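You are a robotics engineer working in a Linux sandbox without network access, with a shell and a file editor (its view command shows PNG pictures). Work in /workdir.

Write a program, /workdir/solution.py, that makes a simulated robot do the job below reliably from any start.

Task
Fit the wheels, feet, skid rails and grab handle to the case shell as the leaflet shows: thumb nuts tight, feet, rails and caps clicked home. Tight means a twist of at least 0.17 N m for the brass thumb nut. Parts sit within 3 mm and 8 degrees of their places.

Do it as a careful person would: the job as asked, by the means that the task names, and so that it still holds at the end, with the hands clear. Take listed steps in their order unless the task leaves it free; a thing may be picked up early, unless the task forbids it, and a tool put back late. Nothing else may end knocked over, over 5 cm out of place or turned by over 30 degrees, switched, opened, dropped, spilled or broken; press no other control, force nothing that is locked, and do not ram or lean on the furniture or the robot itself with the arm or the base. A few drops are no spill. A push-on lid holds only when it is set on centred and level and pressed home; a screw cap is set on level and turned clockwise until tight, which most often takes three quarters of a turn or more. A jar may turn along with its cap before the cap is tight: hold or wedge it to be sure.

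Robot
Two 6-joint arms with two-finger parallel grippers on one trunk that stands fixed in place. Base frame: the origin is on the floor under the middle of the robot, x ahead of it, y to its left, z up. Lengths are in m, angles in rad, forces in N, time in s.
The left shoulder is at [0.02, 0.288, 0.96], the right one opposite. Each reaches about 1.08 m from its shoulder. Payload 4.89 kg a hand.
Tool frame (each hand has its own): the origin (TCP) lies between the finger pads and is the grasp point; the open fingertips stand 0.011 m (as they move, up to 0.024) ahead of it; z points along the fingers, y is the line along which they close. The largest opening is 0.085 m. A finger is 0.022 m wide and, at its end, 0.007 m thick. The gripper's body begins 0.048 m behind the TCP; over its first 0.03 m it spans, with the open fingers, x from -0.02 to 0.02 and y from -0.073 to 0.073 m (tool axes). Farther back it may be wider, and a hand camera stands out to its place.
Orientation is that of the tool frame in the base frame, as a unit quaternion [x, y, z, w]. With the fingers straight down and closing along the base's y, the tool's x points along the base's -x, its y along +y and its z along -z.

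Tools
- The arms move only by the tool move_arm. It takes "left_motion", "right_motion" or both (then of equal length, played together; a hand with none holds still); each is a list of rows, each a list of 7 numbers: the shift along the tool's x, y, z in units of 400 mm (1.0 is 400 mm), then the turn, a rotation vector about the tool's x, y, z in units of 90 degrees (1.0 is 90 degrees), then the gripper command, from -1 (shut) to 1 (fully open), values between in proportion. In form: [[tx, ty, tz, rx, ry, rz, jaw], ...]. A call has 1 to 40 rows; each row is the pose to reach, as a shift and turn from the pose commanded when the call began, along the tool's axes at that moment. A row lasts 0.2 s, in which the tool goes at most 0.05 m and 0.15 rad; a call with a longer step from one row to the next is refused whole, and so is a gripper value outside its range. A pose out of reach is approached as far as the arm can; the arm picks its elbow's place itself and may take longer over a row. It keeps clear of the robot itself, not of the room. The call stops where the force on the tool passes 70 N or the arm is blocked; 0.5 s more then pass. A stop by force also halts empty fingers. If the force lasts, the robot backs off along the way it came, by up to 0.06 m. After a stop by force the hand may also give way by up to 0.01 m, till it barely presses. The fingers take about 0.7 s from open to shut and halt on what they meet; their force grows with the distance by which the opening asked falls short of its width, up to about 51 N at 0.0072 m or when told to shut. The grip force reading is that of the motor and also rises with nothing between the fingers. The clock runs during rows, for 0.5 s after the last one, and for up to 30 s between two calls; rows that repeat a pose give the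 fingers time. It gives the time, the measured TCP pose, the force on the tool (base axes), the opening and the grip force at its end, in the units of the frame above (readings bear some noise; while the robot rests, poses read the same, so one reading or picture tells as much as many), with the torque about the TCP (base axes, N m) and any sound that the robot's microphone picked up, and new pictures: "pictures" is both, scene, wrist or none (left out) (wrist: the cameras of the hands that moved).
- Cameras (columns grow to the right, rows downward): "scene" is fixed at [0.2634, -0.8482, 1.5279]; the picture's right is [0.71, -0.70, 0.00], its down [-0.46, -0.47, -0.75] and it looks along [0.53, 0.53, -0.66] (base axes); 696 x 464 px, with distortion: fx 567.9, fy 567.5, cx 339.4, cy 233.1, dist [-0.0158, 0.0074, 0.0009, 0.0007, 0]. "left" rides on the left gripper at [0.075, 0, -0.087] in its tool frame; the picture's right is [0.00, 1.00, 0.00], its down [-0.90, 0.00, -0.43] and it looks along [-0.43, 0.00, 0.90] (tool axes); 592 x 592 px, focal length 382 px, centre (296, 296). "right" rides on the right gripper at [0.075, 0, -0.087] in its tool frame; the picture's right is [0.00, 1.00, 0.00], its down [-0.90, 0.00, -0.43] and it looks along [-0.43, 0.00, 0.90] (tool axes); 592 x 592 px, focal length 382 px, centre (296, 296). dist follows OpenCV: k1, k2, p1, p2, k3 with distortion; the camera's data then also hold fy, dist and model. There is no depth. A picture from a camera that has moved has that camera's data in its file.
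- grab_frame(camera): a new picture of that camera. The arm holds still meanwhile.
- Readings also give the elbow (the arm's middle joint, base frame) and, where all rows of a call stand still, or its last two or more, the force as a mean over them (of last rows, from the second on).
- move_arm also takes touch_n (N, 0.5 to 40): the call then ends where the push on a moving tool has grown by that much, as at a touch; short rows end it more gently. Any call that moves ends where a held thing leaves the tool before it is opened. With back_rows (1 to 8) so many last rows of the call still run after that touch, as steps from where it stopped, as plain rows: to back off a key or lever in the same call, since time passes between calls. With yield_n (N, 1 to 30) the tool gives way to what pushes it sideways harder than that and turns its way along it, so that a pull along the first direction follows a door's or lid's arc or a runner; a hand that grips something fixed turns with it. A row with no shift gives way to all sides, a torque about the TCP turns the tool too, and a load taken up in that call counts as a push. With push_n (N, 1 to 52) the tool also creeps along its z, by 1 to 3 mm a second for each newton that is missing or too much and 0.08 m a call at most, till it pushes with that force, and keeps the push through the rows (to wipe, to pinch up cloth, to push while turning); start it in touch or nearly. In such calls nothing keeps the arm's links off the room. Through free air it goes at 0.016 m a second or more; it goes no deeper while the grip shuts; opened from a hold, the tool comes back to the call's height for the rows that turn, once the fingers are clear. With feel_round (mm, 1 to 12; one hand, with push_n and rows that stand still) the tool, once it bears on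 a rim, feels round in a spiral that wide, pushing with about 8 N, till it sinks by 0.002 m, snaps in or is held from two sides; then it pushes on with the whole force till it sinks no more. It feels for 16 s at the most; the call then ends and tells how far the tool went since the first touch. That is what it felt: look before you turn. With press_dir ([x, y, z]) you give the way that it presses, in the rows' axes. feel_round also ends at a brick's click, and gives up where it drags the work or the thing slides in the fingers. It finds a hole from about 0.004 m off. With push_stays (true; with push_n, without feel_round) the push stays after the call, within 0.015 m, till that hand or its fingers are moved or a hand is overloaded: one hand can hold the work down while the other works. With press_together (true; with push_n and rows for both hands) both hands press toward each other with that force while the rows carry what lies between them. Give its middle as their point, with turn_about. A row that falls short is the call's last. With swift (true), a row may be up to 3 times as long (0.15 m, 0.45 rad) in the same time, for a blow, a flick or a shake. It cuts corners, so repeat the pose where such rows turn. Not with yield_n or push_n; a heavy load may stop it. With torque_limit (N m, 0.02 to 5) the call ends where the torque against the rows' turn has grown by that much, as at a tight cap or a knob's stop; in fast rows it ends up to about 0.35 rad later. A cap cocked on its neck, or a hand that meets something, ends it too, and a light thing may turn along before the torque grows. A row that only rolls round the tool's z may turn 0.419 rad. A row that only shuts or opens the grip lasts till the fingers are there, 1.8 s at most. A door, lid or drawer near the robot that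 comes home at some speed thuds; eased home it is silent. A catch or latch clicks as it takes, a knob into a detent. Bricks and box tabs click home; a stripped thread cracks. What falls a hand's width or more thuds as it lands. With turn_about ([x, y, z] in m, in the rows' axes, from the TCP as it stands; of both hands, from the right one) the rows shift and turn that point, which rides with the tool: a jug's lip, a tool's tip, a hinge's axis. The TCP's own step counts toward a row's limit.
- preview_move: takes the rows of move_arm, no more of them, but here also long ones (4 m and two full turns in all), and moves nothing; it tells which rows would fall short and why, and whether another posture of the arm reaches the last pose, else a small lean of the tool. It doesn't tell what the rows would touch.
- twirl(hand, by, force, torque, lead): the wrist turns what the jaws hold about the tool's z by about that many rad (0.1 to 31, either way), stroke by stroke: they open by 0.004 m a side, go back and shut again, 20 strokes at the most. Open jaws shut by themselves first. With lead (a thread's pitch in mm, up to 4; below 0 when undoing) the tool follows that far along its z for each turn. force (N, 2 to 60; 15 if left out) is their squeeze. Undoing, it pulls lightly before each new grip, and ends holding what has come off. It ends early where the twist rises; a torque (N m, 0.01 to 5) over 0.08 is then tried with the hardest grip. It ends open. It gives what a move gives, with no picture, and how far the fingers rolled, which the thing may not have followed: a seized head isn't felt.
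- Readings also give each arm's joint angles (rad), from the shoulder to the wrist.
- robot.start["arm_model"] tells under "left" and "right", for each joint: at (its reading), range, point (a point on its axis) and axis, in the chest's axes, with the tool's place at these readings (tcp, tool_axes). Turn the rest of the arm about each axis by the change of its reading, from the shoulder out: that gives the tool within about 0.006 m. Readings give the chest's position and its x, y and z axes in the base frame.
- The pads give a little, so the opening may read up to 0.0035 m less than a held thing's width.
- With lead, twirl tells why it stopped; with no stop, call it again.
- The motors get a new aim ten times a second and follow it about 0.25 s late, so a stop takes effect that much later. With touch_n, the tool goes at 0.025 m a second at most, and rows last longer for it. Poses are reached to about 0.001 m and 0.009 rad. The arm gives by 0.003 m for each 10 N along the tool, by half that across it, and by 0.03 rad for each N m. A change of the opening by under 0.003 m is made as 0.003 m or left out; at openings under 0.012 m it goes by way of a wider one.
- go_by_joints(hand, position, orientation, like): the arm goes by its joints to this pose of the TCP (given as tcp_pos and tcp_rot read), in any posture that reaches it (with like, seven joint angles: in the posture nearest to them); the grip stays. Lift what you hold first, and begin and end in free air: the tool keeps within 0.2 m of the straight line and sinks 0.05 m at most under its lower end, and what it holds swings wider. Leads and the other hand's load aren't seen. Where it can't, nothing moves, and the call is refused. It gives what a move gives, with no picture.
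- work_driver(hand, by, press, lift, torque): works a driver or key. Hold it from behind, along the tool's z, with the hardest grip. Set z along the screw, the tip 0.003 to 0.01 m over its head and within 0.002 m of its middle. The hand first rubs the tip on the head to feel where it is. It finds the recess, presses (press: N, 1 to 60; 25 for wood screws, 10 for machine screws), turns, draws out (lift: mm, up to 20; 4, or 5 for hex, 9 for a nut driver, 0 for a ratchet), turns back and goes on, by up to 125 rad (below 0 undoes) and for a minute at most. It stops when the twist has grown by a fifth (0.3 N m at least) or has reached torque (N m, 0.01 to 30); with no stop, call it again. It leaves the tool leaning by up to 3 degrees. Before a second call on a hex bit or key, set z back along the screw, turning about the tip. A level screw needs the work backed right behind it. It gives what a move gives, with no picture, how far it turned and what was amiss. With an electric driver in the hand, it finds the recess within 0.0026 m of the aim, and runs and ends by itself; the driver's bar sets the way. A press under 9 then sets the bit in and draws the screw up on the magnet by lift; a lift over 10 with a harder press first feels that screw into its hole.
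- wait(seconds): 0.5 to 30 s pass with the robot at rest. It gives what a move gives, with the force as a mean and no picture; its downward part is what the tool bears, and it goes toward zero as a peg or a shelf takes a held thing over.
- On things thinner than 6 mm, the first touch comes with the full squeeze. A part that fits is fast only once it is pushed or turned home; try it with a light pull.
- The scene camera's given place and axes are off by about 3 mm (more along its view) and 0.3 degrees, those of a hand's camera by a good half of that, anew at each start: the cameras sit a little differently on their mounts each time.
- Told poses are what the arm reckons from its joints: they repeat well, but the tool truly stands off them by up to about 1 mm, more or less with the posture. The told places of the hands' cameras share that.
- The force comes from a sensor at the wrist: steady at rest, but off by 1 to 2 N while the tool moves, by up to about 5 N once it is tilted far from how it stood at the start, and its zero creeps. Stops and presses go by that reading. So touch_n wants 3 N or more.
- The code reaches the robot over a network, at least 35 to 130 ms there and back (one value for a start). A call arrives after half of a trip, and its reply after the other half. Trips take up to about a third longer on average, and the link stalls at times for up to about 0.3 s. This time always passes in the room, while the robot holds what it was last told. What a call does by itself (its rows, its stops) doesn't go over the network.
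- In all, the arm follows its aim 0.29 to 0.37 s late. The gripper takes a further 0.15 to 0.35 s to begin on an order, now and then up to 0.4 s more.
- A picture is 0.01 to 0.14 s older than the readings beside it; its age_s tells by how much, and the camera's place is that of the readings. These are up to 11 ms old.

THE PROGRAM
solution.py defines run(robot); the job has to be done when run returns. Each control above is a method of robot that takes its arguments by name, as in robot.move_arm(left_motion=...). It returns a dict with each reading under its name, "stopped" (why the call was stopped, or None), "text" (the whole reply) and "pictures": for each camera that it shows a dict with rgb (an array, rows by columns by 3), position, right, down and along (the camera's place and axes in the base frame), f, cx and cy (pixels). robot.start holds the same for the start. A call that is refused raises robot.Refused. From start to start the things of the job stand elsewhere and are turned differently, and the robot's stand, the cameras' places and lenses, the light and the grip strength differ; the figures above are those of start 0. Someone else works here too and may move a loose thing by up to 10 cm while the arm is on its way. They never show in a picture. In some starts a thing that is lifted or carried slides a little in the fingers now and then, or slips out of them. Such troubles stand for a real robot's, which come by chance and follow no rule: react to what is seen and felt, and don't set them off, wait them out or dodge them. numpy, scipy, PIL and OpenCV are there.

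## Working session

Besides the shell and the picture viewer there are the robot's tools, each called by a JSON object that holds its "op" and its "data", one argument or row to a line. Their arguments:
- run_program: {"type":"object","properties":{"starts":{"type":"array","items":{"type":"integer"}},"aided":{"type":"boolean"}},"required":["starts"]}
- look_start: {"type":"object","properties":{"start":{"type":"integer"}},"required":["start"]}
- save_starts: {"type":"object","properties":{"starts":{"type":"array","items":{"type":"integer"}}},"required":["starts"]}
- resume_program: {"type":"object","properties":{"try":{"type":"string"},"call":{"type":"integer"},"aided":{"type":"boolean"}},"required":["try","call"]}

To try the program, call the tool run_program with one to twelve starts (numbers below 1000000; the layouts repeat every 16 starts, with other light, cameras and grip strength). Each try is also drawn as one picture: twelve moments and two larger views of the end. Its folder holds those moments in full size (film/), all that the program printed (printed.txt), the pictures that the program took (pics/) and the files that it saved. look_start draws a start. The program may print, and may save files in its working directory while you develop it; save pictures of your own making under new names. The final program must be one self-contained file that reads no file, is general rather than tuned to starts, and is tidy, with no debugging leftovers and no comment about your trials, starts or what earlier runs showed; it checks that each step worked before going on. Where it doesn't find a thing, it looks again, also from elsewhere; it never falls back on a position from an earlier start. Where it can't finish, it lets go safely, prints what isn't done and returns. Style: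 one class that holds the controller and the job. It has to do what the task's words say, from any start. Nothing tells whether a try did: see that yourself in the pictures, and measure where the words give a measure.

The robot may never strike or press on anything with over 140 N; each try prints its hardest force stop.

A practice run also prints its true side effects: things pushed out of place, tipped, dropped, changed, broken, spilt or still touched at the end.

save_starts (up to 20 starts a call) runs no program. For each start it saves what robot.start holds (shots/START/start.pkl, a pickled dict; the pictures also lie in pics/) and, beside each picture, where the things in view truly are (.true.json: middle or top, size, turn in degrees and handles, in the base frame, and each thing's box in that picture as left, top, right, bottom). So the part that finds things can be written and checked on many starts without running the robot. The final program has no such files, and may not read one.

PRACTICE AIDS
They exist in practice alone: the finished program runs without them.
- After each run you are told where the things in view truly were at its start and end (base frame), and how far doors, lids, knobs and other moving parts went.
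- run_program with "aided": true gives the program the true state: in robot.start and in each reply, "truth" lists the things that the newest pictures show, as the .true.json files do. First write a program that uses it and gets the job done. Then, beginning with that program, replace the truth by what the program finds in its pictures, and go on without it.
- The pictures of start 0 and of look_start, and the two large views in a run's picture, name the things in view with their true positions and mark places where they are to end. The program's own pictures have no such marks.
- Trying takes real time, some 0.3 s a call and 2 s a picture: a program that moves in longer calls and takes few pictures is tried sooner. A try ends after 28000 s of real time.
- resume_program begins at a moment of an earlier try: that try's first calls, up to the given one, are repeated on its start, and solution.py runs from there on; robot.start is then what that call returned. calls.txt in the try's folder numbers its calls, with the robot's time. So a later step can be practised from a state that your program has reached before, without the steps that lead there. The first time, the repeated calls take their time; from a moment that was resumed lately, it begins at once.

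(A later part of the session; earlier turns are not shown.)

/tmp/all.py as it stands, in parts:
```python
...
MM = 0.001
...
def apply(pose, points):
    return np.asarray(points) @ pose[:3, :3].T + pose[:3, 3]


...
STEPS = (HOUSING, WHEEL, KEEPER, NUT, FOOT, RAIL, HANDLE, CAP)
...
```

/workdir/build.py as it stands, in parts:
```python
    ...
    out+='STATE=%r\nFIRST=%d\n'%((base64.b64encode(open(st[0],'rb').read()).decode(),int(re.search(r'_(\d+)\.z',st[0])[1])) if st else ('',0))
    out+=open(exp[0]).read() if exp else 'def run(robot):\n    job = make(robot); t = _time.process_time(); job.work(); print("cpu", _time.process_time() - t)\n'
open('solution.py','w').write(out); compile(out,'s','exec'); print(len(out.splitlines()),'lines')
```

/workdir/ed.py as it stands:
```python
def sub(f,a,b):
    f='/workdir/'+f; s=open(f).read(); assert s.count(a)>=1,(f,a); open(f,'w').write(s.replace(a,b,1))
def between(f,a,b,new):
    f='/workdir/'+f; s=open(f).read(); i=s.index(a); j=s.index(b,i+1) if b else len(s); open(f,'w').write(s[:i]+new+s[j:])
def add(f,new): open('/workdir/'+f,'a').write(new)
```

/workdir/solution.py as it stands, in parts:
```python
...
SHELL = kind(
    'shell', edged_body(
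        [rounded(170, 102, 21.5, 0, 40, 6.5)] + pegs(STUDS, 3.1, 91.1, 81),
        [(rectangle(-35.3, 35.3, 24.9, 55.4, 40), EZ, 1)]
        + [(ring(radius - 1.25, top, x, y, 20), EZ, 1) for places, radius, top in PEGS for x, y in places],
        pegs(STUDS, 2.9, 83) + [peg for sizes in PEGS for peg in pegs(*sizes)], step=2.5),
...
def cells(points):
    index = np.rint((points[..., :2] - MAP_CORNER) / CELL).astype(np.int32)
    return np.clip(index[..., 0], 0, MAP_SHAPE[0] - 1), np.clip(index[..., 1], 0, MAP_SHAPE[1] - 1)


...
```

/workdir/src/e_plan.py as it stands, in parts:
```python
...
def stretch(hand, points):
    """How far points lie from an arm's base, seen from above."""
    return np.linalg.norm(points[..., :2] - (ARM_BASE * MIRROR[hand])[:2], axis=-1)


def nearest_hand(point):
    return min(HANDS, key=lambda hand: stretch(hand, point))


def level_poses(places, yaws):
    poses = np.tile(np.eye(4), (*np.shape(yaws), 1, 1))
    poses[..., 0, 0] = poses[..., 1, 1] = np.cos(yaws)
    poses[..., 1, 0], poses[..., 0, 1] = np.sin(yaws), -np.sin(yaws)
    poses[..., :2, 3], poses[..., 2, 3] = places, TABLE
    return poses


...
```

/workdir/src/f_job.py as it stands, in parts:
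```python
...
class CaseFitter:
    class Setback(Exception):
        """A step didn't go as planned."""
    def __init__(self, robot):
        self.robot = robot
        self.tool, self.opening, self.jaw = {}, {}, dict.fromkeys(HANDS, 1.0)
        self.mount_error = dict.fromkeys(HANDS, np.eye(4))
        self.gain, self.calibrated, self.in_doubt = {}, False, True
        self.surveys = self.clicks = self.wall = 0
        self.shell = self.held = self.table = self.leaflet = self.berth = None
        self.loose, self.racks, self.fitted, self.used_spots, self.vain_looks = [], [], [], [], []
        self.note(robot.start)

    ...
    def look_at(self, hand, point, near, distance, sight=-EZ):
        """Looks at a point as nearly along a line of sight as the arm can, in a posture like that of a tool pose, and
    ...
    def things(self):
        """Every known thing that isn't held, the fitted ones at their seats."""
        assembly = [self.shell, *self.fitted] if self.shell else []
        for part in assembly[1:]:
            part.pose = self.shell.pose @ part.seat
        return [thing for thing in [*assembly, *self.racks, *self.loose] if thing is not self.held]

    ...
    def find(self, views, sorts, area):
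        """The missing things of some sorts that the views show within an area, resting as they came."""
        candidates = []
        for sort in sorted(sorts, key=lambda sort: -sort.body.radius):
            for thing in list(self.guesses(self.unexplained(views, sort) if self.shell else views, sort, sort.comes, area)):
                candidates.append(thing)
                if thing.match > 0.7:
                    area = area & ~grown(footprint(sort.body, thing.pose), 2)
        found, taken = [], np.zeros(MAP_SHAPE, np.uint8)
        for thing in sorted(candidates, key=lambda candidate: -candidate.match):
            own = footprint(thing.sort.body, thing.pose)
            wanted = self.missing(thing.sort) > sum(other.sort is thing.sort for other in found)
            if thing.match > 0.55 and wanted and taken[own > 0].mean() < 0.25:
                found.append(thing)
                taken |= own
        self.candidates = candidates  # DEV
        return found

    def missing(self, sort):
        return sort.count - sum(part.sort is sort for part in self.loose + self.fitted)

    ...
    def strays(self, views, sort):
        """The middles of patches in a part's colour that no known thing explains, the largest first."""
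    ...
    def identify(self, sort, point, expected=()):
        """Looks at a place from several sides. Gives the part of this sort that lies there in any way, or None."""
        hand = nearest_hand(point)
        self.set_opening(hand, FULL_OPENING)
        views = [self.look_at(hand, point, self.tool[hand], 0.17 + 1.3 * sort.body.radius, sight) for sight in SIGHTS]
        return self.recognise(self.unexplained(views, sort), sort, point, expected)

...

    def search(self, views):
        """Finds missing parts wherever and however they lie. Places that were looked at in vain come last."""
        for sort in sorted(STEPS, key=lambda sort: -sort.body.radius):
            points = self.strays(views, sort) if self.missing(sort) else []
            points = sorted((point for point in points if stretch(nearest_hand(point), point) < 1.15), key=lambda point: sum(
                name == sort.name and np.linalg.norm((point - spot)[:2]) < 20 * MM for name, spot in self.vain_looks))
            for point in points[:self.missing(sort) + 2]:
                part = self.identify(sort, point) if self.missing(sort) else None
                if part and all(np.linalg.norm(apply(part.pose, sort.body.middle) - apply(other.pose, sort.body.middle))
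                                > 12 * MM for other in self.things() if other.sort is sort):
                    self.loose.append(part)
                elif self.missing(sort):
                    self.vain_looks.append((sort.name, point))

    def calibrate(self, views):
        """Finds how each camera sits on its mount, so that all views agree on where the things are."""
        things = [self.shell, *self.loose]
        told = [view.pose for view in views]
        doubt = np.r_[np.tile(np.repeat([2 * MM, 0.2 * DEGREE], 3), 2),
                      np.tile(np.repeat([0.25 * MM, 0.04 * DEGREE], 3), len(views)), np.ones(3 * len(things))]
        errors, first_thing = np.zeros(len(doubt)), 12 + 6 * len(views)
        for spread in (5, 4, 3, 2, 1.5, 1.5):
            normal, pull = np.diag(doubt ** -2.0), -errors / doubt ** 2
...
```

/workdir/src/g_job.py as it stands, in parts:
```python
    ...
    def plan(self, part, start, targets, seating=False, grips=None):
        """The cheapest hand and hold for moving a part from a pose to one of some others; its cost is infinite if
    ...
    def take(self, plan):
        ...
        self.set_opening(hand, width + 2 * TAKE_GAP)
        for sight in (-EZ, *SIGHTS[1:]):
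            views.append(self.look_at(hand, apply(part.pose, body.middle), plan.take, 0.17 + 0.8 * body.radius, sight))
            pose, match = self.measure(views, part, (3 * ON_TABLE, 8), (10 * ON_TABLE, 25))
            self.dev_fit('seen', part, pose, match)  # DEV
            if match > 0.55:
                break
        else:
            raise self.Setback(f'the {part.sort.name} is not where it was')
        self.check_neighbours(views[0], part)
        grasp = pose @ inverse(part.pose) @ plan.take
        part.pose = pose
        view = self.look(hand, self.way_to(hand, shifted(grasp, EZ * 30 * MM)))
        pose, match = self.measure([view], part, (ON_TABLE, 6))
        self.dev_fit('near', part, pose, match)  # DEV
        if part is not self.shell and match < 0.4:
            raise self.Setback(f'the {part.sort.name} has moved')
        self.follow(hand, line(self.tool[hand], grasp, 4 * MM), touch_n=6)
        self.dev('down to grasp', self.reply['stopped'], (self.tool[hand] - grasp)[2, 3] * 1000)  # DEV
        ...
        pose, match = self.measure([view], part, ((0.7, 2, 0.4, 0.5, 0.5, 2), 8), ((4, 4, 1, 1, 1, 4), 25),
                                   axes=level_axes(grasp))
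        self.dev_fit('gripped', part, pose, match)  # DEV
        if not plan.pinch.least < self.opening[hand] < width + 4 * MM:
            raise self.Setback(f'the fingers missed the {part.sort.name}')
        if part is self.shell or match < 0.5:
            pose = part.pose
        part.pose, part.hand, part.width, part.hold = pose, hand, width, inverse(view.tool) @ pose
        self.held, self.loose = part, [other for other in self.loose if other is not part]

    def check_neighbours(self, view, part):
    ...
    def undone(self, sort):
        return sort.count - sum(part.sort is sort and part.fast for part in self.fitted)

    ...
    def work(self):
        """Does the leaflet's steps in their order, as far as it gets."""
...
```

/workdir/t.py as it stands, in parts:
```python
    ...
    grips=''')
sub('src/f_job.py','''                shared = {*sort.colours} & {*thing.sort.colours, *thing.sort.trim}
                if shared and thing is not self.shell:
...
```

```bash
cd /workdir && sed -n 281,560p src/g_job.py; cat devwrap.py; cat t7.py; cat ed.py; cat lg.sh
```

```text
        steps, goals, costs = steps[live], goals[live], costs[live]
        shares = np.linspace(1 / 8, 1, 8)[:, None]
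        ways = level_poses(start[:2, 3] + shares[..., None] * steps[:, :2], heading(start) + shares * steps[:, 2])
        margins = (8 * MM + 14 * MM * shares) * steps.any(1)
        obstacles = [np.argwhere((self.leaflet > 0)[::4, ::4] & (self.leaflet < 0.03)[::4, ::4]) * 4 * CELL + MAP_CORNER]
        obstacles += [outline(thing.sort.body, thing.pose) for thing in self.racks + self.loose]
        hits = np.array([(shell_gaps(ways, points) < np.minimum(margins, shell_gaps(start, points) - MM)).any(0)
                         if len(points) else np.zeros(len(goals), bool) for points in obstacles])
        fixed = 1 + len(self.racks)
        costs += np.where(hits[:fixed].any(0), np.inf, 2 * hits[fixed:].sum(0))
        return [Record(pose=goals[k], cost=costs[k], moves=steps[k].any(),
                       blockers=[part for part, hit in zip(self.loose, hits[fixed:, k]) if hit])
                for k in np.argsort(costs)[:40] if np.isfinite(costs[k])]

    def slide_shell(self, plan):
        """Slides the shell by a fitted housing."""
        shell = self.shell
        self.take(plan)
        way = [pose @ inverse(shell.hold) for pose in line(shell.pose, plan.target, 6 * MM, 0.025)]
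        self.follow(plan.hand, way, touch_n=15)
        self.dev('slid', self.reply['stopped'])  # DEV
        shell.pose = self.tool[plan.hand] @ shell.hold
        shell.pose = level_poses(shell.pose[:2, 3], heading(shell.pose))
        self.let_go(shell)
        self.check_shell(self.look_at(plan.hand, apply(shell.pose, SHELL.body.middle), self.tool[plan.hand], 0.33))

    def bring_shell(self):
        """Takes one step toward having the shell within reach: clears a part out of its way or slides it."""
        grips = [pinch for pinch in SHELL.grips
                 if any(np.linalg.norm(pinch.point - part.seat[:3, 3]) < 30 * MM for part in self.fitted)]
        for berth in self.berths():
            self.dev('berth', berth.pose[:2, 3], math.degrees(heading(berth.pose)), berth.cost, [part.sort.name for part in berth.blockers])  # DEV
            if not berth.moves:
                self.berth = self.shell.pose
                return
            plan = self.plan(self.shell, self.shell.pose, [berth.pose], grips=grips)
            if np.isfinite(plan.cost):
                if not berth.blockers:
                    return self.slide_shell(plan)
                swept = sum(footprint(SHELL.body, pose) for pose in line(self.shell.pose, berth.pose))
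                if any(self.shift(self.moving_plans(part, keep_out=grown(swept, 20))) for part in berth.blockers):
                    return
        raise self.Setback('no place for the shell')

    def shell_in_reach(self):
        corners = SHELL.body.vertices
        return self.berth is not None and np.abs(apply(self.berth, corners) - apply(self.shell.pose, corners)).max() < 0.01

    # ------------------------------------------------------------ making parts fast

    def roll(self, hand, angle, step, before=(0,), after=(), **options):
        """Rolls the tool round its z, with some mm along it before and after. Gives the reason if it is stopped."""
        count = max(math.ceil(abs(angle) / step), 1)
        rows = ([(depth, 0) for depth in before] + [(before[-1], angle * (k + 1) / count) for k in range(count)]
                + [(depth, angle) for depth in after])
        rows = [[0, 0, depth * MM / 0.4, 0, 0, turning / (math.pi / 2), self.jaw[hand]] for depth, turning in rows]
        return self.play(hand, rows, **options)

    def screw_on(self, nut, free_turns):
        """Turns the nut between the fingers down till it is tight, briskly for so many turns. The open fingers go
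        back high enough to clear the wheel."""
        hand, turns, snug = nut.hand, 0, False
        start, sweep = nut_stroke(hand, self.tool[hand][:2, 3], heading(self.shell.pose))
        self.roll(hand, wrist_turn(hand, self.tool[hand], start), 0.4)
        while not (snug and self.tighten(nut)):
            if turns > 10:
                raise self.Setback('the thumb nut does not get tight')
            self.set_opening(hand, 0)
            step = 0.4 if turns + sweep / (2 * math.pi) < free_turns else 0.12
            snug = self.roll(hand, sweep - wrist_turn(hand, start, self.tool[hand]), step, (0, 0.5), torque_limit=0.14)
            angle = wrist_turn(hand, start, self.tool[hand])
            turns += angle / (2 * math.pi)
            self.dev('stroke', turns, free_turns, snug and snug[:60], self.reply[hand + '_wrist_force'], self.reply[hand + '_ft_torque'], self.opening[hand] * 1000)  # DEV
            if abs(self.opening[hand] - nut.width) > 3 * MM:
                raise self.Setback('the thumb nut is not in the fingers')
            self.set_opening(hand, nut.width + 2 * RELEASE_GAP)
            self.roll(hand, -angle, 0.4, (0, -7, -7), (-7,))
            self.move(hand, [start])
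        nut.fast = True

    def tighten(self, nut):
        """Grips a nut and turns on in small steps. Tells whether the torque came up to that of a tight one."""
        hand = nut.hand
        zero = self.reply[hand + '_ft_torque'][2]
        self.open_to(hand, 0)
        for _ in range(12):
            self.roll(hand, 0.06, 0.06)
            self.dev('   twist', self.reply[hand + '_ft_torque'][2], zero)  # DEV
            if self.reply[hand + '_ft_torque'][2] - zero > TIGHT:
                return True
        return False

    def press_on(self, part, point):
        """Presses straight down on a point of a part with the shut fingertips, ever harder, till it clicks. Gives how
        far the point then stands above its place."""
        top = apply(self.shell.pose @ part.seat, np.array(point) * MM)
        yaws, leans = lattice((-180, 0), (170, 20), 10).T * DEGREE
        tools = np.array([upright_tool(top, yaw, lean) @ frame((10 * MM * (lean > 0), 0, -fingertip(0)))
                          for yaw, lean in zip(yaws, leans)])
        maps = self.room(self.heights([part]))
        costs = np.array([effort(hand, tools) + crowding(hand, tools, hand_points(0), maps) + 6 * leans
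                          + 0.03 * np.abs(arm_posture(hand, tools)[0] - arm_posture(hand, self.tool[hand])[0]).sum(1)
                          + 0.3 * (hand != part.hand) for hand in HANDS])
        if not np.isfinite(costs).any():
            raise self.Setback(f'no room to press the {part.sort.name}')
        side, best = np.unravel_index(np.nanargmin(costs), costs.shape)
        hand, tool = HANDS[side], tools[best]
        self.set_opening(hand, 0)
        self.move(hand, self.way_to(hand, shifted(tool, EZ * 20 * MM)))
        zero = np.array(self.reply[hand + '_wrist_force'])
        self.follow(hand, line(self.tool[hand], shifted(tool, -EZ * 3 * MM), 3 * MM), touch_n=5)
        for _ in range(20):
            force = self.reply[hand + '_wrist_force'] - zero
            self.dev('   press', force, (self.tool[hand] - tool)[:3, 3] * 1000, self.clicks > part.clicks)  # DEV
            if force[2] > (10 if self.clicks > part.clicks else FIRM_PUSH):
                break
            step = np.r_[0.1 * force[:2], -min(2.5, 1 + 0.2 * (FIRM_PUSH - force[2]))] * MM
            self.move(hand, [shifted(self.tool[hand], step)])
        height = (self.tool[hand] - tool)[2, 3]
        self.rise(hand, 45 * MM)
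        return height

    def press_home(self, part):
        for point in 2 * part.sort.clicks:
            height = self.press_on(part, point)
            self.dev('pressed', part.sort.name, self.clicks > part.clicks, height * 1000)  # DEV
            if self.clicks > part.clicks:
                return
        if abs(height) > 1.5 * MM:
            raise self.Setback(f'the {part.sort.name} does not click home')
        print(f'The {part.sort.name} was pressed fully down, but no click was heard.')

    # ------------------------------------------------------------ the job

    def at_seat(self, sort, pose, seat):
        """Whether a part in this pose stands at a seat, made fast or not."""
        have, want = apply(inverse(self.shell.pose) @ pose, sort.body.vertices), apply(seat, sort.body.vertices)
        error = np.maximum(np.abs(have.min(0) - want.min(0)), np.abs(have.max(0) - want.max(0)))
        return error[:2].max() < 4 * MM and error[2] < max(sort.slack, 5) * MM

    def check_seated(self, part, view):
        """Looks whether a part stands at its seat, in doubt from more sides; if not, it no longer counts as fitted."""
        self.check_shell(view, part.seat[:3, 3])
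        views, middle = [view], apply(self.shell.pose @ part.seat, part.sort.body.middle)
        for sight in (None, *SIGHTS[1:]):
            if sight is not None:
                views.append(self.look_at(part.hand, middle, self.tool[part.hand], 0.17 + part.sort.body.radius, sight))
            pose, match = self.measure(views, part, ((1, 1, 1, 1, 1, 1), 5), ((1, 1, 6, 2, 2, 1), 20))
            self.dev_fit('fitted', part, pose, match)  # DEV
            if match > 0.5 and self.at_seat(part.sort, pose, part.seat):
                return
        self.fitted = [other for other in self.fitted if other is not part]
        raise self.Setback(f'the {part.sort.name} is not at its seat')

    def count_in(self, part, seat):
        """From here on the part is one with the shell."""
        part.seat, part.fast, self.held = seat, False, None
        self.loose = [other for other in self.loose if other is not part]
        self.fitted.append(part)

    def finish(self, part, view):
        """Checks a part that was let go on its seat, and makes it fast if it isn't yet."""
        hand = part.hand
        self.check_seated(part, view)
        if part.sort.clicks:
            self.press_home(part)
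        elif part.sort is NUT and not part.fast:
            self.set_opening(hand, part.width + 2 * RELEASE_GAP)
            self.move(hand, self.way_to(hand, nut_stroke(hand, part.pose[:2, 3], heading(self.shell.pose))[0]))
            self.screw_on(part, 0)
            self.let_go(part)
        part.fast = True
        self.dev_save(part.sort.name)  # DEV

    def fit(self, plan):
        """Takes a part to its seat and makes it fast."""
        part, seat = plan.part, inverse(self.shell.pose) @ plan.target
        self.dev('plan', part.sort.name, plan.hand, plan.cost, 'lean', math.degrees(math.acos(min(-plan.take[2, 2], 1))))  # DEV
        self.take(plan)
        part.clicks = self.clicks
        self.insert(seat)
        height = self.misfit(seat)[2]
        self.count_in(part, seat)
        if part.sort is NUT:
            self.screw_on(part, height / THREAD_PITCH - 1)
        self.let_go(part)
        self.finish(part, self.look(part.hand))

    def advance(self, sort):
        """Does the next thing that brings a part of this sort to its seat."""
        parts = [part for part in self.loose if part.sort is sort]
        for part in parts:
            for seat in self.free_seats(sort):
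                if self.at_seat(sort, part.pose, seat):
                    part.hand, part.width, part.clicks = nearest_hand(part.pose[:3, 3]), sort.grips[0].width, self.clicks
                    self.count_in(part, seat)
        for part in self.fitted:
            if not part.fast:
                middle = apply(self.shell.pose @ part.seat, sort.body.middle)
                return self.finish(part, self.look_at(part.hand, middle, self.tool[part.hand], 0.22))
        if not parts:
            raise self.Setback(f'no {sort.name} is to be seen')
        astray = [part for part in parts if self.astray(part)]
        if sort is HOUSING or self.shell_in_reach():
            plan = min((self.plan_seating(part, part.pose) for part in astray or parts), key=lambda plan: plan.cost)
            if np.isfinite(plan.cost):
                return self.fit(plan)
        if self.fitted and not astray and not self.shell_in_reach():
            return self.bring_shell()
        if not any(self.shift(plans(part)) for plans in (self.staging_plans, self.clearing_plans) for part in astray or parts):
            raise self.Setback(f'no way to bring the {sort.name} to its seat')

    def free_hands(self):
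        """Puts down what is held, or opens the fingers where they hold nothing, and lifts the hands clear."""
        part = self.held
        if self.holds() and part is not self.shell:
            self.rise(part.hand, 40 * MM)
            self.put_away()
        self.held = None
        for hand in HANDS:
            if self.tool[hand][2, 3] < TABLE + 0.18:
                if self.jaw[hand] == -1:
                    self.open_to(hand, self.opening[hand] + 2 * RELEASE_GAP)
                self.rise(hand, TABLE + 0.18 - self.tool[hand][2, 3])

    def undone(self, sort):
        return sort.count - sum(part.sort is sort and part.fast for part in self.fitted)

    def withdraw(self):
        """Leaves the hands empty and clear of the work, as far as that can be done."""
        for _ in range(3):
            try:
                self.free_hands()
                for hand in HANDS:
                    self.move(hand, self.route(hand, PARKED[hand]))
                return
            except (self.Setback, self.robot.Refused) as setback:
                print(f'Setback: {setback}')

    def fit_one(self, sort):
        """Fits one more part of a sort, and tells whether it could. After a setback it frees the hands and takes
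        stock."""
        undone, self.used_spots, self.vain_looks = self.undone(sort), [], []
        for _ in range(PATIENCE):
            try:
                if self.in_doubt:
                    self.free_hands()
                    self.survey()
                    self.in_doubt = False
                    self.dev_save('survey')  # DEV
                self.advance(sort)
            except (self.Setback, self.robot.Refused) as setback:
                print(f'Setback: {setback}')
                self.in_doubt = True
            if self.undone(sort) < undone:
                return True
        return False

    def work(self):
        """Does the leaflet's steps in their order, as far as it gets."""
        for sort in STEPS:
            while self.undone(sort) and self.fit_one(sort):
                pass
            if self.undone(sort):
                break
        self.withdraw()
        left = [f'{self.undone(sort)} x {sort.name}' for sort in STEPS if self.undone(sort)]
        print('Not fitted: ' + ', '.join(left) if left else 'All parts are fitted.')


# ======================================================================== DEV
import os, pickle, io, base64, zlib, time as _time, traceback
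np.set_printoptions(precision=2, suppress=True, linewidth=170)
_SORTS = {s.name: s for s in (SHELL, KEEPER_RACK, WHEEL_RACK, *STEPS)}
_REFS = {'S' + n: s for n, s in _SORTS.items()}
_REFS.update({f'G{n}{k}': g for n, s in _SORTS.items() for k, g in enumerate(getattr(s, 'grips', []))})
_IDS = {id(v): k for k, v in _REFS.items()}
class _P(pickle.Pickler):
    def persistent_id(self, o): return _IDS.get(id(o))
class _U(pickle.Unpickler):
    def persistent_load(self, n): return _REFS[n]
_print = print
def print(*a, **k):
    if os.path.exists('calls.pkl') and os.getcwd() != '/tmp':
        with open('log.txt', 'a') as f: _print(*a, file=f)
        if str(a[0]).startswith(('Setback', 'Not fitted', 'All parts', 'The ', 'DROP')): _print(' '.join(map(str, a))[:70])
    else: _print(*a, **k)
class Spy:
    def __init__(s, robot):
        s._r = robot; s.start = robot.start; s.Refused = robot.Refused; s.n = 0; s.t = 0; s.truth = None
        s.f = open('calls.pkl', 'wb'); s._save('start', {}, robot.start)
    def _save(s, name, kw, r):
        r = dict(r); r['pictures'] = {h: {k: v for k, v in p.items() if k != 'rgb'} for h, p in (r.get('pictures') or {}).items()}
        pickle.dump((s.n, name, kw, r), s.f); s.f.flush()
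    def __getattr__(s, name):
        f = getattr(s._r, name)
        def call(**kw):
            r = f(**kw); s.n += 1; s._save(name, kw, r); s.t = r.get('time', s.t)
            extra = [l for l in r['text'].split('\n') if not l.startswith(('left_', 'right_', 'time', 'chest', 'truth')) and l.strip()]
            extra = [l[:260] for l in extra if 'picture' not in l[:40] and 'joints allow' not in l and 'changed by as much' not in l]
            if extra: print(f'  [{s.n}] {name}:', ' | '.join(extra))
            return r
        return call
def _dev(self, *a): print(f'[{self.robot.n} {self.robot.t:.0f}s]', *[round(float(x), 3) if isinstance(x, (float, np.floating)) else (x.split(' (')[0] + ' TOUCH' if isinstance(x, str) and 'changed by as much' in x else x) for x in a], flush=True)
def _dev_things(self):
    for th in self.things():
        print(f"    {th.sort.name:12s} {getattr(th, 'match', 0):.2f} up {th.pose[2,2]:5.2f}", (apply(th.pose, th.sort.body.middle) * 1000).round(1), round(math.degrees(math.atan2(th.pose[1, 0], th.pose[0, 0])), 1))
def _dev_fit(self, tag, thing, pose, match):
    d = (apply(pose, thing.sort.body.middle) - apply(thing.pose, thing.sort.body.middle)) * 1000
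    if not hasattr(self, 'last_fit') or self.last_fit[2] is not pose: self.dev(tag, thing.sort.name, 'not in view'); return
    views, body, _, screens, e, c = self.last_fit
    self.dev(tag, thing.sort.name, f'e{e:.2f} c{c:.2f}', d, np.degrees(turn_vector(pose[:3, :3] @ thing.pose[:3, :3].T)), f'open {self.opening[views[0].hand]*1000:.1f}' if tag in ('gripped', 'in hand') else '')
    with open('fits.pkl', 'ab') as f:
        pickle.dump((self.robot.n, tag, thing.sort.name, views[0].hand, project(views[0], apply(pose, body.points[visible_edges(views[0], body, pose, screens)])).astype(np.float32), pose, thing.pose, views[0].pose), f)
def _dev_save(self, tag=''):
    b = io.BytesIO(); _P(b).dump({k: v for k, v in self.__dict__.items() if k not in ('robot', 'reply', 'last_fit', 'last_guesses', 'candidates', 'views', 'view', 'survey', 'free_hands', 'free_seats', 'undone', 'patience', 'insert')})
    open(f'state_{self.robot.n}.z', 'wb').write(zlib.compress(b.getvalue())); self.dev('=====', tag)
CaseFitter.dev, CaseFitter.dev_things, CaseFitter.dev_fit, CaseFitter.dev_save = _dev, _dev_things, _dev_fit, _dev_save
def make(robot):
    job = CaseFitter(Spy(robot))
    if STATE:
        job.__dict__.update(_U(io.BytesIO(zlib.decompress(base64.b64decode(STATE)))).load()); job.note(robot.start); job.robot.n = FIRST; job.wall = job.wall or max(int(job.table.any(0).argmax() - 0.12 / CELL), 1); [setattr(p, 'fast', True) for p in job.fitted if not hasattr(p, 'fast')]; job.__dict__.setdefault('clicks', 0); job.in_doubt = False
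    return job
from idt import *
from multiprocessing import Pool
def one(R):
    J=load(R,0); J.dev=J.dev_fit=lambda *a:None
    pc=[m for m in sorted(calls(R)) if calls(R)[m][0]!='start' and calls(R)[m][2]['pictures']][:10]
    views=[viewof(J,R,m) for m in pc]
    J.balance(views); J.map_room(views); J.racks=find_racks(views,J.table&(J.leaflet==0)); J.find_shell(views)
    J.loose=J.find(views,STEPS,grown(J.table&(J.leaflet==0),-8)); J.calibrate(views)
    J.loose=[p for p in J.loose if J.still_there(views,p)]
    return R+f' racks {len(J.racks)} tab {J.table.sum()} leaf {(J.leaflet>0).sum()} miss '+str([(s.name,J.missing(s)) for s in STEPS if J.missing(s)])+' '+' '.join(f'{s.name[:4]} {min([p.match for p in J.loose if p.sort is s]+[1]):.2f}' for s in STEPS)
if __name__=='__main__':
    runs=sorted(os.path.basename(f) for a in sys.argv[1:] for f in glob.glob(f'/workdir/runs/{a}*'))
    with Pool(2) as p:
        for l in p.imap(one,runs): print(l,flush=True)
def sub(f,a,b):
    f='/workdir/'+f; s=open(f).read(); assert s.count(a)>=1,(f,a); open(f,'w').write(s.replace(a,b,1))
def between(f,a,b,new):
    f='/workdir/'+f; s=open(f).read(); i=s.index(a); j=s.index(b,i+1) if b else len(s); open(f,'w').write(s[:i]+new+s[j:])
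def add(f,new): open('/workdir/'+f,'a').write(new)
#!/bin/bash
# lg.sh run width: the notable lines of a run
grep -v "6dof\|shell shell\|^    \|   press\|stroke\|twist\| off \|in hand\|seen \|gripped\|fitted .* e0\|torque grew\|shell fits\|=====\|mount\|duel\|identified\|missing \[\]\|move_arm" runs/$1/log.txt | sed 's/np.float64//g; s/; the commanded pose is now the measured one//; s/stopped in row/row/' | cut -c1-${2:-170}
```

```bash
cd /workdir && cat > e.py <<'EOF'
from ed import *
sub('src/f_job.py',"if thing.match > 0.55 and wanted and taken","if thing.match > 0.5 and wanted and taken")
between('src/f_job.py',"    def search(self, views):","    def calibrate(self, views):",'''    def search(self, views):
        """Finds missing parts wherever and however they lie. Places that were looked at in vain come last."""
        for sort in sorted(STEPS, key=lambda sort: -sort.body.radius):
            vain = self.vain_looks.setdefault(sort.name, [])
            before, allowed = len(vain), self.missing(sort) + 2
            while self.missing(sort) and len(vain) < before + allowed:
                points = [point for point in self.strays(views, sort)
                          if stretch(nearest_hand(point), point) < 1.15 and not count_near(point, vain[before:])]
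                if not points:
                    break
                point = min(points, key=lambda point: count_near(point, vain))
                part = self.identify(sort, point)
                known = [middle_of(other) for other in self.things() if other.sort is sort]
                if part and all(np.linalg.norm(middle_of(part) - middle) > 12 * MM for middle in known):
                    self.loose.append(part)
                else:
                    vain.append(point)

''')
sub('src/f_job.py',"self.loose, self.racks, self.fitted, self.used_spots, self.vain_looks = [], [], [], [], []","self.loose, self.racks, self.fitted, self.used_spots, self.vain_looks = [], [], [], [], {}")
sub('src/g_job.py',"undone, self.used_spots, self.vain_looks = self.undone(sort), [], []","undone, self.used_spots, self.vain_looks = self.undone(sort), [], {}")
sub('src/e_plan.py',"def level_poses(","""def middle_of(thing):
    return apply(thing.pose, thing.sort.body.middle)


def count_near(point, others):
    return sum(np.linalg.norm((point - other)[:2]) < 20 * MM for other in others)


def level_poses(""")
sub('src/g_job.py',"""        else:
            raise self.Setback(f'the {part.sort.name} is not where it was')
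        self.check_neighbours""","""        else:
            self.forget(part)
            raise self.Setback(f'the {part.sort.name} is not where it was')
        self.check_neighbours""")
sub('src/g_job.py',"""        self.held, self.loose = part, [other for other in self.loose if other is not part]
""","""        self.held = part
        self.forget(part)

    def forget(self, part):
        self.loose = [other for other in self.loose if other is not part]
""")
sub('src/g_job.py',"""        self.loose = [other for other in self.loose if other is not part]
        self.fitted.append(part)""","""        self.forget(part)
        self.fitted.append(part)""")
EOF
python e.py && grep -n "apply(part.pose, part.sort.body.middle)\|apply(part.pose, body.middle)\|apply(shell.pose, SHELL.body.middle)\|apply(free.pose, sort.body.middle)" src/*.py; python build.py; cat idt.py | head -40; nproc; time python t7.py 024 028
```

```text
src/f_job.py:312:        level = Record(sort=sort, pose=turned(free.pose, swing(up, EZ), apply(free.pose, sort.body.middle)), bonus=0)
src/g_job.py:57:            views.append(self.look_at(hand, apply(part.pose, body.middle), plan.take, 0.17 + 0.8 * body.radius, sight))
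src/g_job.py:250:        on_shell = footprint(SHELL.body, self.shell.pose)[cells(apply(part.pose, part.sort.body.middle))]
src/g_job.py:310:        self.check_shell(self.look_at(plan.hand, apply(shell.pose, SHELL.body.middle), self.tool[plan.hand], 0.33))
2021 lines
from dev import *
def event(R,n):
    l=next(l for l in logof(R) if l.startswith(f'[{n} ') and '] identify ' in l)
    m=re.search(r'identify ([a-z ]+) \[([^\]]*)\]',l); sort=SORTS[m[1]]; point=np.array(m[2].split(),float)
    J=stateat(R,n); J.held=None
    if not R.startswith('023') or True:
        J.loose=[p for p in J.loose if not(p.sort is sort and np.linalg.norm((apply(p.pose,sort.body.middle)-point)[:2])<0.012+sort.body.radius/2)]
    if int(R[:3])<=23:
        for p in J.loose+J.fitted:
            if p.sort is KEEPER:
                p.pose=p.pose@frame(EZ*0.0024)
                if hasattr(p,'seat'): p.seat=p.seat@frame(EZ*0.0024)
    V=[viewof(J,R,m) for m in piccalls(R,n,3)]
    return J,V,sort,point
def run_events(evs,cols=6,scale=1.0,quiet=True):
    ims=[]
    for R,n in evs:
        J,V,sort,point=event(R,n)
        J.dev=lambda *a: print(R[-2:],n,re.sub(' +',' ',' '.join(map(str,a)))[9:150]) if a[0]=='identify' or not quiet else None
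        J.dev_fit=lambda *a:None
        t=time.time(); J.recognise(J.unexplained(V,sort),sort,point); t=time.time()-t
        for v in V:
            im=overlay(v,[(sort.body,J.last_fit[2])],scale=1,others=J.last_fit[3]); f=230/max(im.shape[:2])
            im=overlay(v,[(sort.body,J.last_fit[2])],scale=f,others=J.last_fit[3])
            cv2.putText(im,f'{R[-2:]} {n} {t:.0f}s',(2,12),0,0.45,(255,0,0),1); ims.append(im)
    sheet(ims,cols)
if __name__=='__main__':
    run_events([(sys.argv[1]+'_start'+a.split('/')[0],int(a.split('/')[1])) for a in sys.argv[2:]])
2
024_start48 racks 2 tab 228754 leaf 28793 miss [] hous 0.88 whee 0.82 keep 0.88 thum 0.91 foot 0.92 rail 0.90 hand 0.84 cap 0.93
024_start49 racks 2 tab 217735 leaf 29401 miss [] hous 0.87 whee 0.83 keep 0.85 thum 0.86 foot 0.88 rail 0.89 hand 0.84 cap 0.87
024_start50 racks 2 tab 227989 leaf 33043 miss [] hous 0.90 whee 0.85 keep 0.85 thum 0.89 foot 0.88 rail 0.82 hand 0.87 cap 0.91
024_start51 racks 2 tab 226691 leaf 32959 miss [] hous 0.86 whee 0.83 keep 0.85 thum 0.92 foot 0.84 rail 0.91 hand 0.81 cap 0.92
024_start52 racks 2 tab 226869 leaf 29273 miss [] hous 0.90 whee 0.84 keep 0.84 thum 0.92 foot 0.92 rail 0.88 hand 0.82 cap 0.93
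024_start53 racks 2 tab 228966 leaf 34790 miss [] hous 0.90 whee 0.85 keep 0.85 thum 0.89 foot 0.88 rail 0.92 hand 0.80 cap 0.92
024_start54 racks 2 tab 228767 leaf 32150 miss [('foot', 1)] hous 0.87 whee 0.84 keep 0.81 thum 0.89 foot 0.85 rail 0.86 hand 0.79 cap 0.92
024_start55 racks 2 tab 229444 leaf 27158 miss [] hous 0.88 whee 0.84 keep 0.85 thum 0.86 foot 0.85 rail 0.87 hand 0.86 cap 0.91
028_start56 racks 2 tab 228918 leaf 33473 miss [] hous 0.90 whee 0.85 keep 0.85 thum 0.90 foot 0.73 rail 0.84 hand 0.85 cap 0.91
028_start57 racks 2 tab 230447 leaf 30594 miss [] hous 0.91 whee 0.84 keep 0.87 thum 0.91 foot 0.93 rail 0.86 hand 0.84 cap 0.91
028_start58 racks 2 tab 224742 leaf 31409 miss [] hous 0.83 whee 0.83 keep 0.86 thum 0.91 foot 0.88 rail 0.86 hand 0.85 cap 0.92
028_start59 racks 2 tab 230460 leaf 35813 miss [] hous 0.90 whee 0.81 keep 0.87 thum 0.89 foot 0.92 rail 0.83 hand 0.83 cap 0.90
028_start60 racks 2 tab 226858 leaf 33358 miss [] hous 0.85 whee 0.86 keep 0.85 thum 0.90 foot 0.92 rail 0.86 hand 0.83 cap 0.93
028_start61 racks 2 tab 217488 leaf 22539 miss [] hous 0.87 whee 0.83 keep 0.84 thum 0.89 foot 0.89 rail 0.90 hand 0.85 cap 0.91
028_start62 racks 2 tab 229278 leaf 33365 miss [] hous 0.91 whee 0.85 keep 0.86 thum 0.90 foot 0.87 rail 0.89 hand 0.81 cap 0.92
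028_start63 racks 2 tab 229398 leaf 31132 miss [] hous 0.84 whee 0.87 keep 0.85 thum 0.91 foot 0.89 rail 0.87 hand 0.86 cap 0.94
real	2m34.167s
user	4m57.182s
sys	0m0.748s
```

```bash
cd /workdir && cat > e.py <<'EOF'
from ed import *
sub('src/f_job.py',"apply(free.pose, sort.body.middle)","middle_of(free)")
sub('src/g_job.py',"self.look_at(hand, apply(part.pose, body.middle), plan.take","self.look_at(hand, middle_of(part), plan.take")
sub('src/g_job.py',"[cells(apply(part.pose, part.sort.body.middle))]","[cells(middle_of(part))]")
sub('src/g_job.py',"apply(shell.pose, SHELL.body.middle), self.tool","middle_of(shell), self.tool")
add('src/g_job.py','''

def run(robot):
    CaseFitter(robot).work()
''')
EOF
python e.py && python build.py && python -m pyflakes solution.py 2>&1 | head
```

```text
2025 lines
python3.13: No module named pyflakes
```

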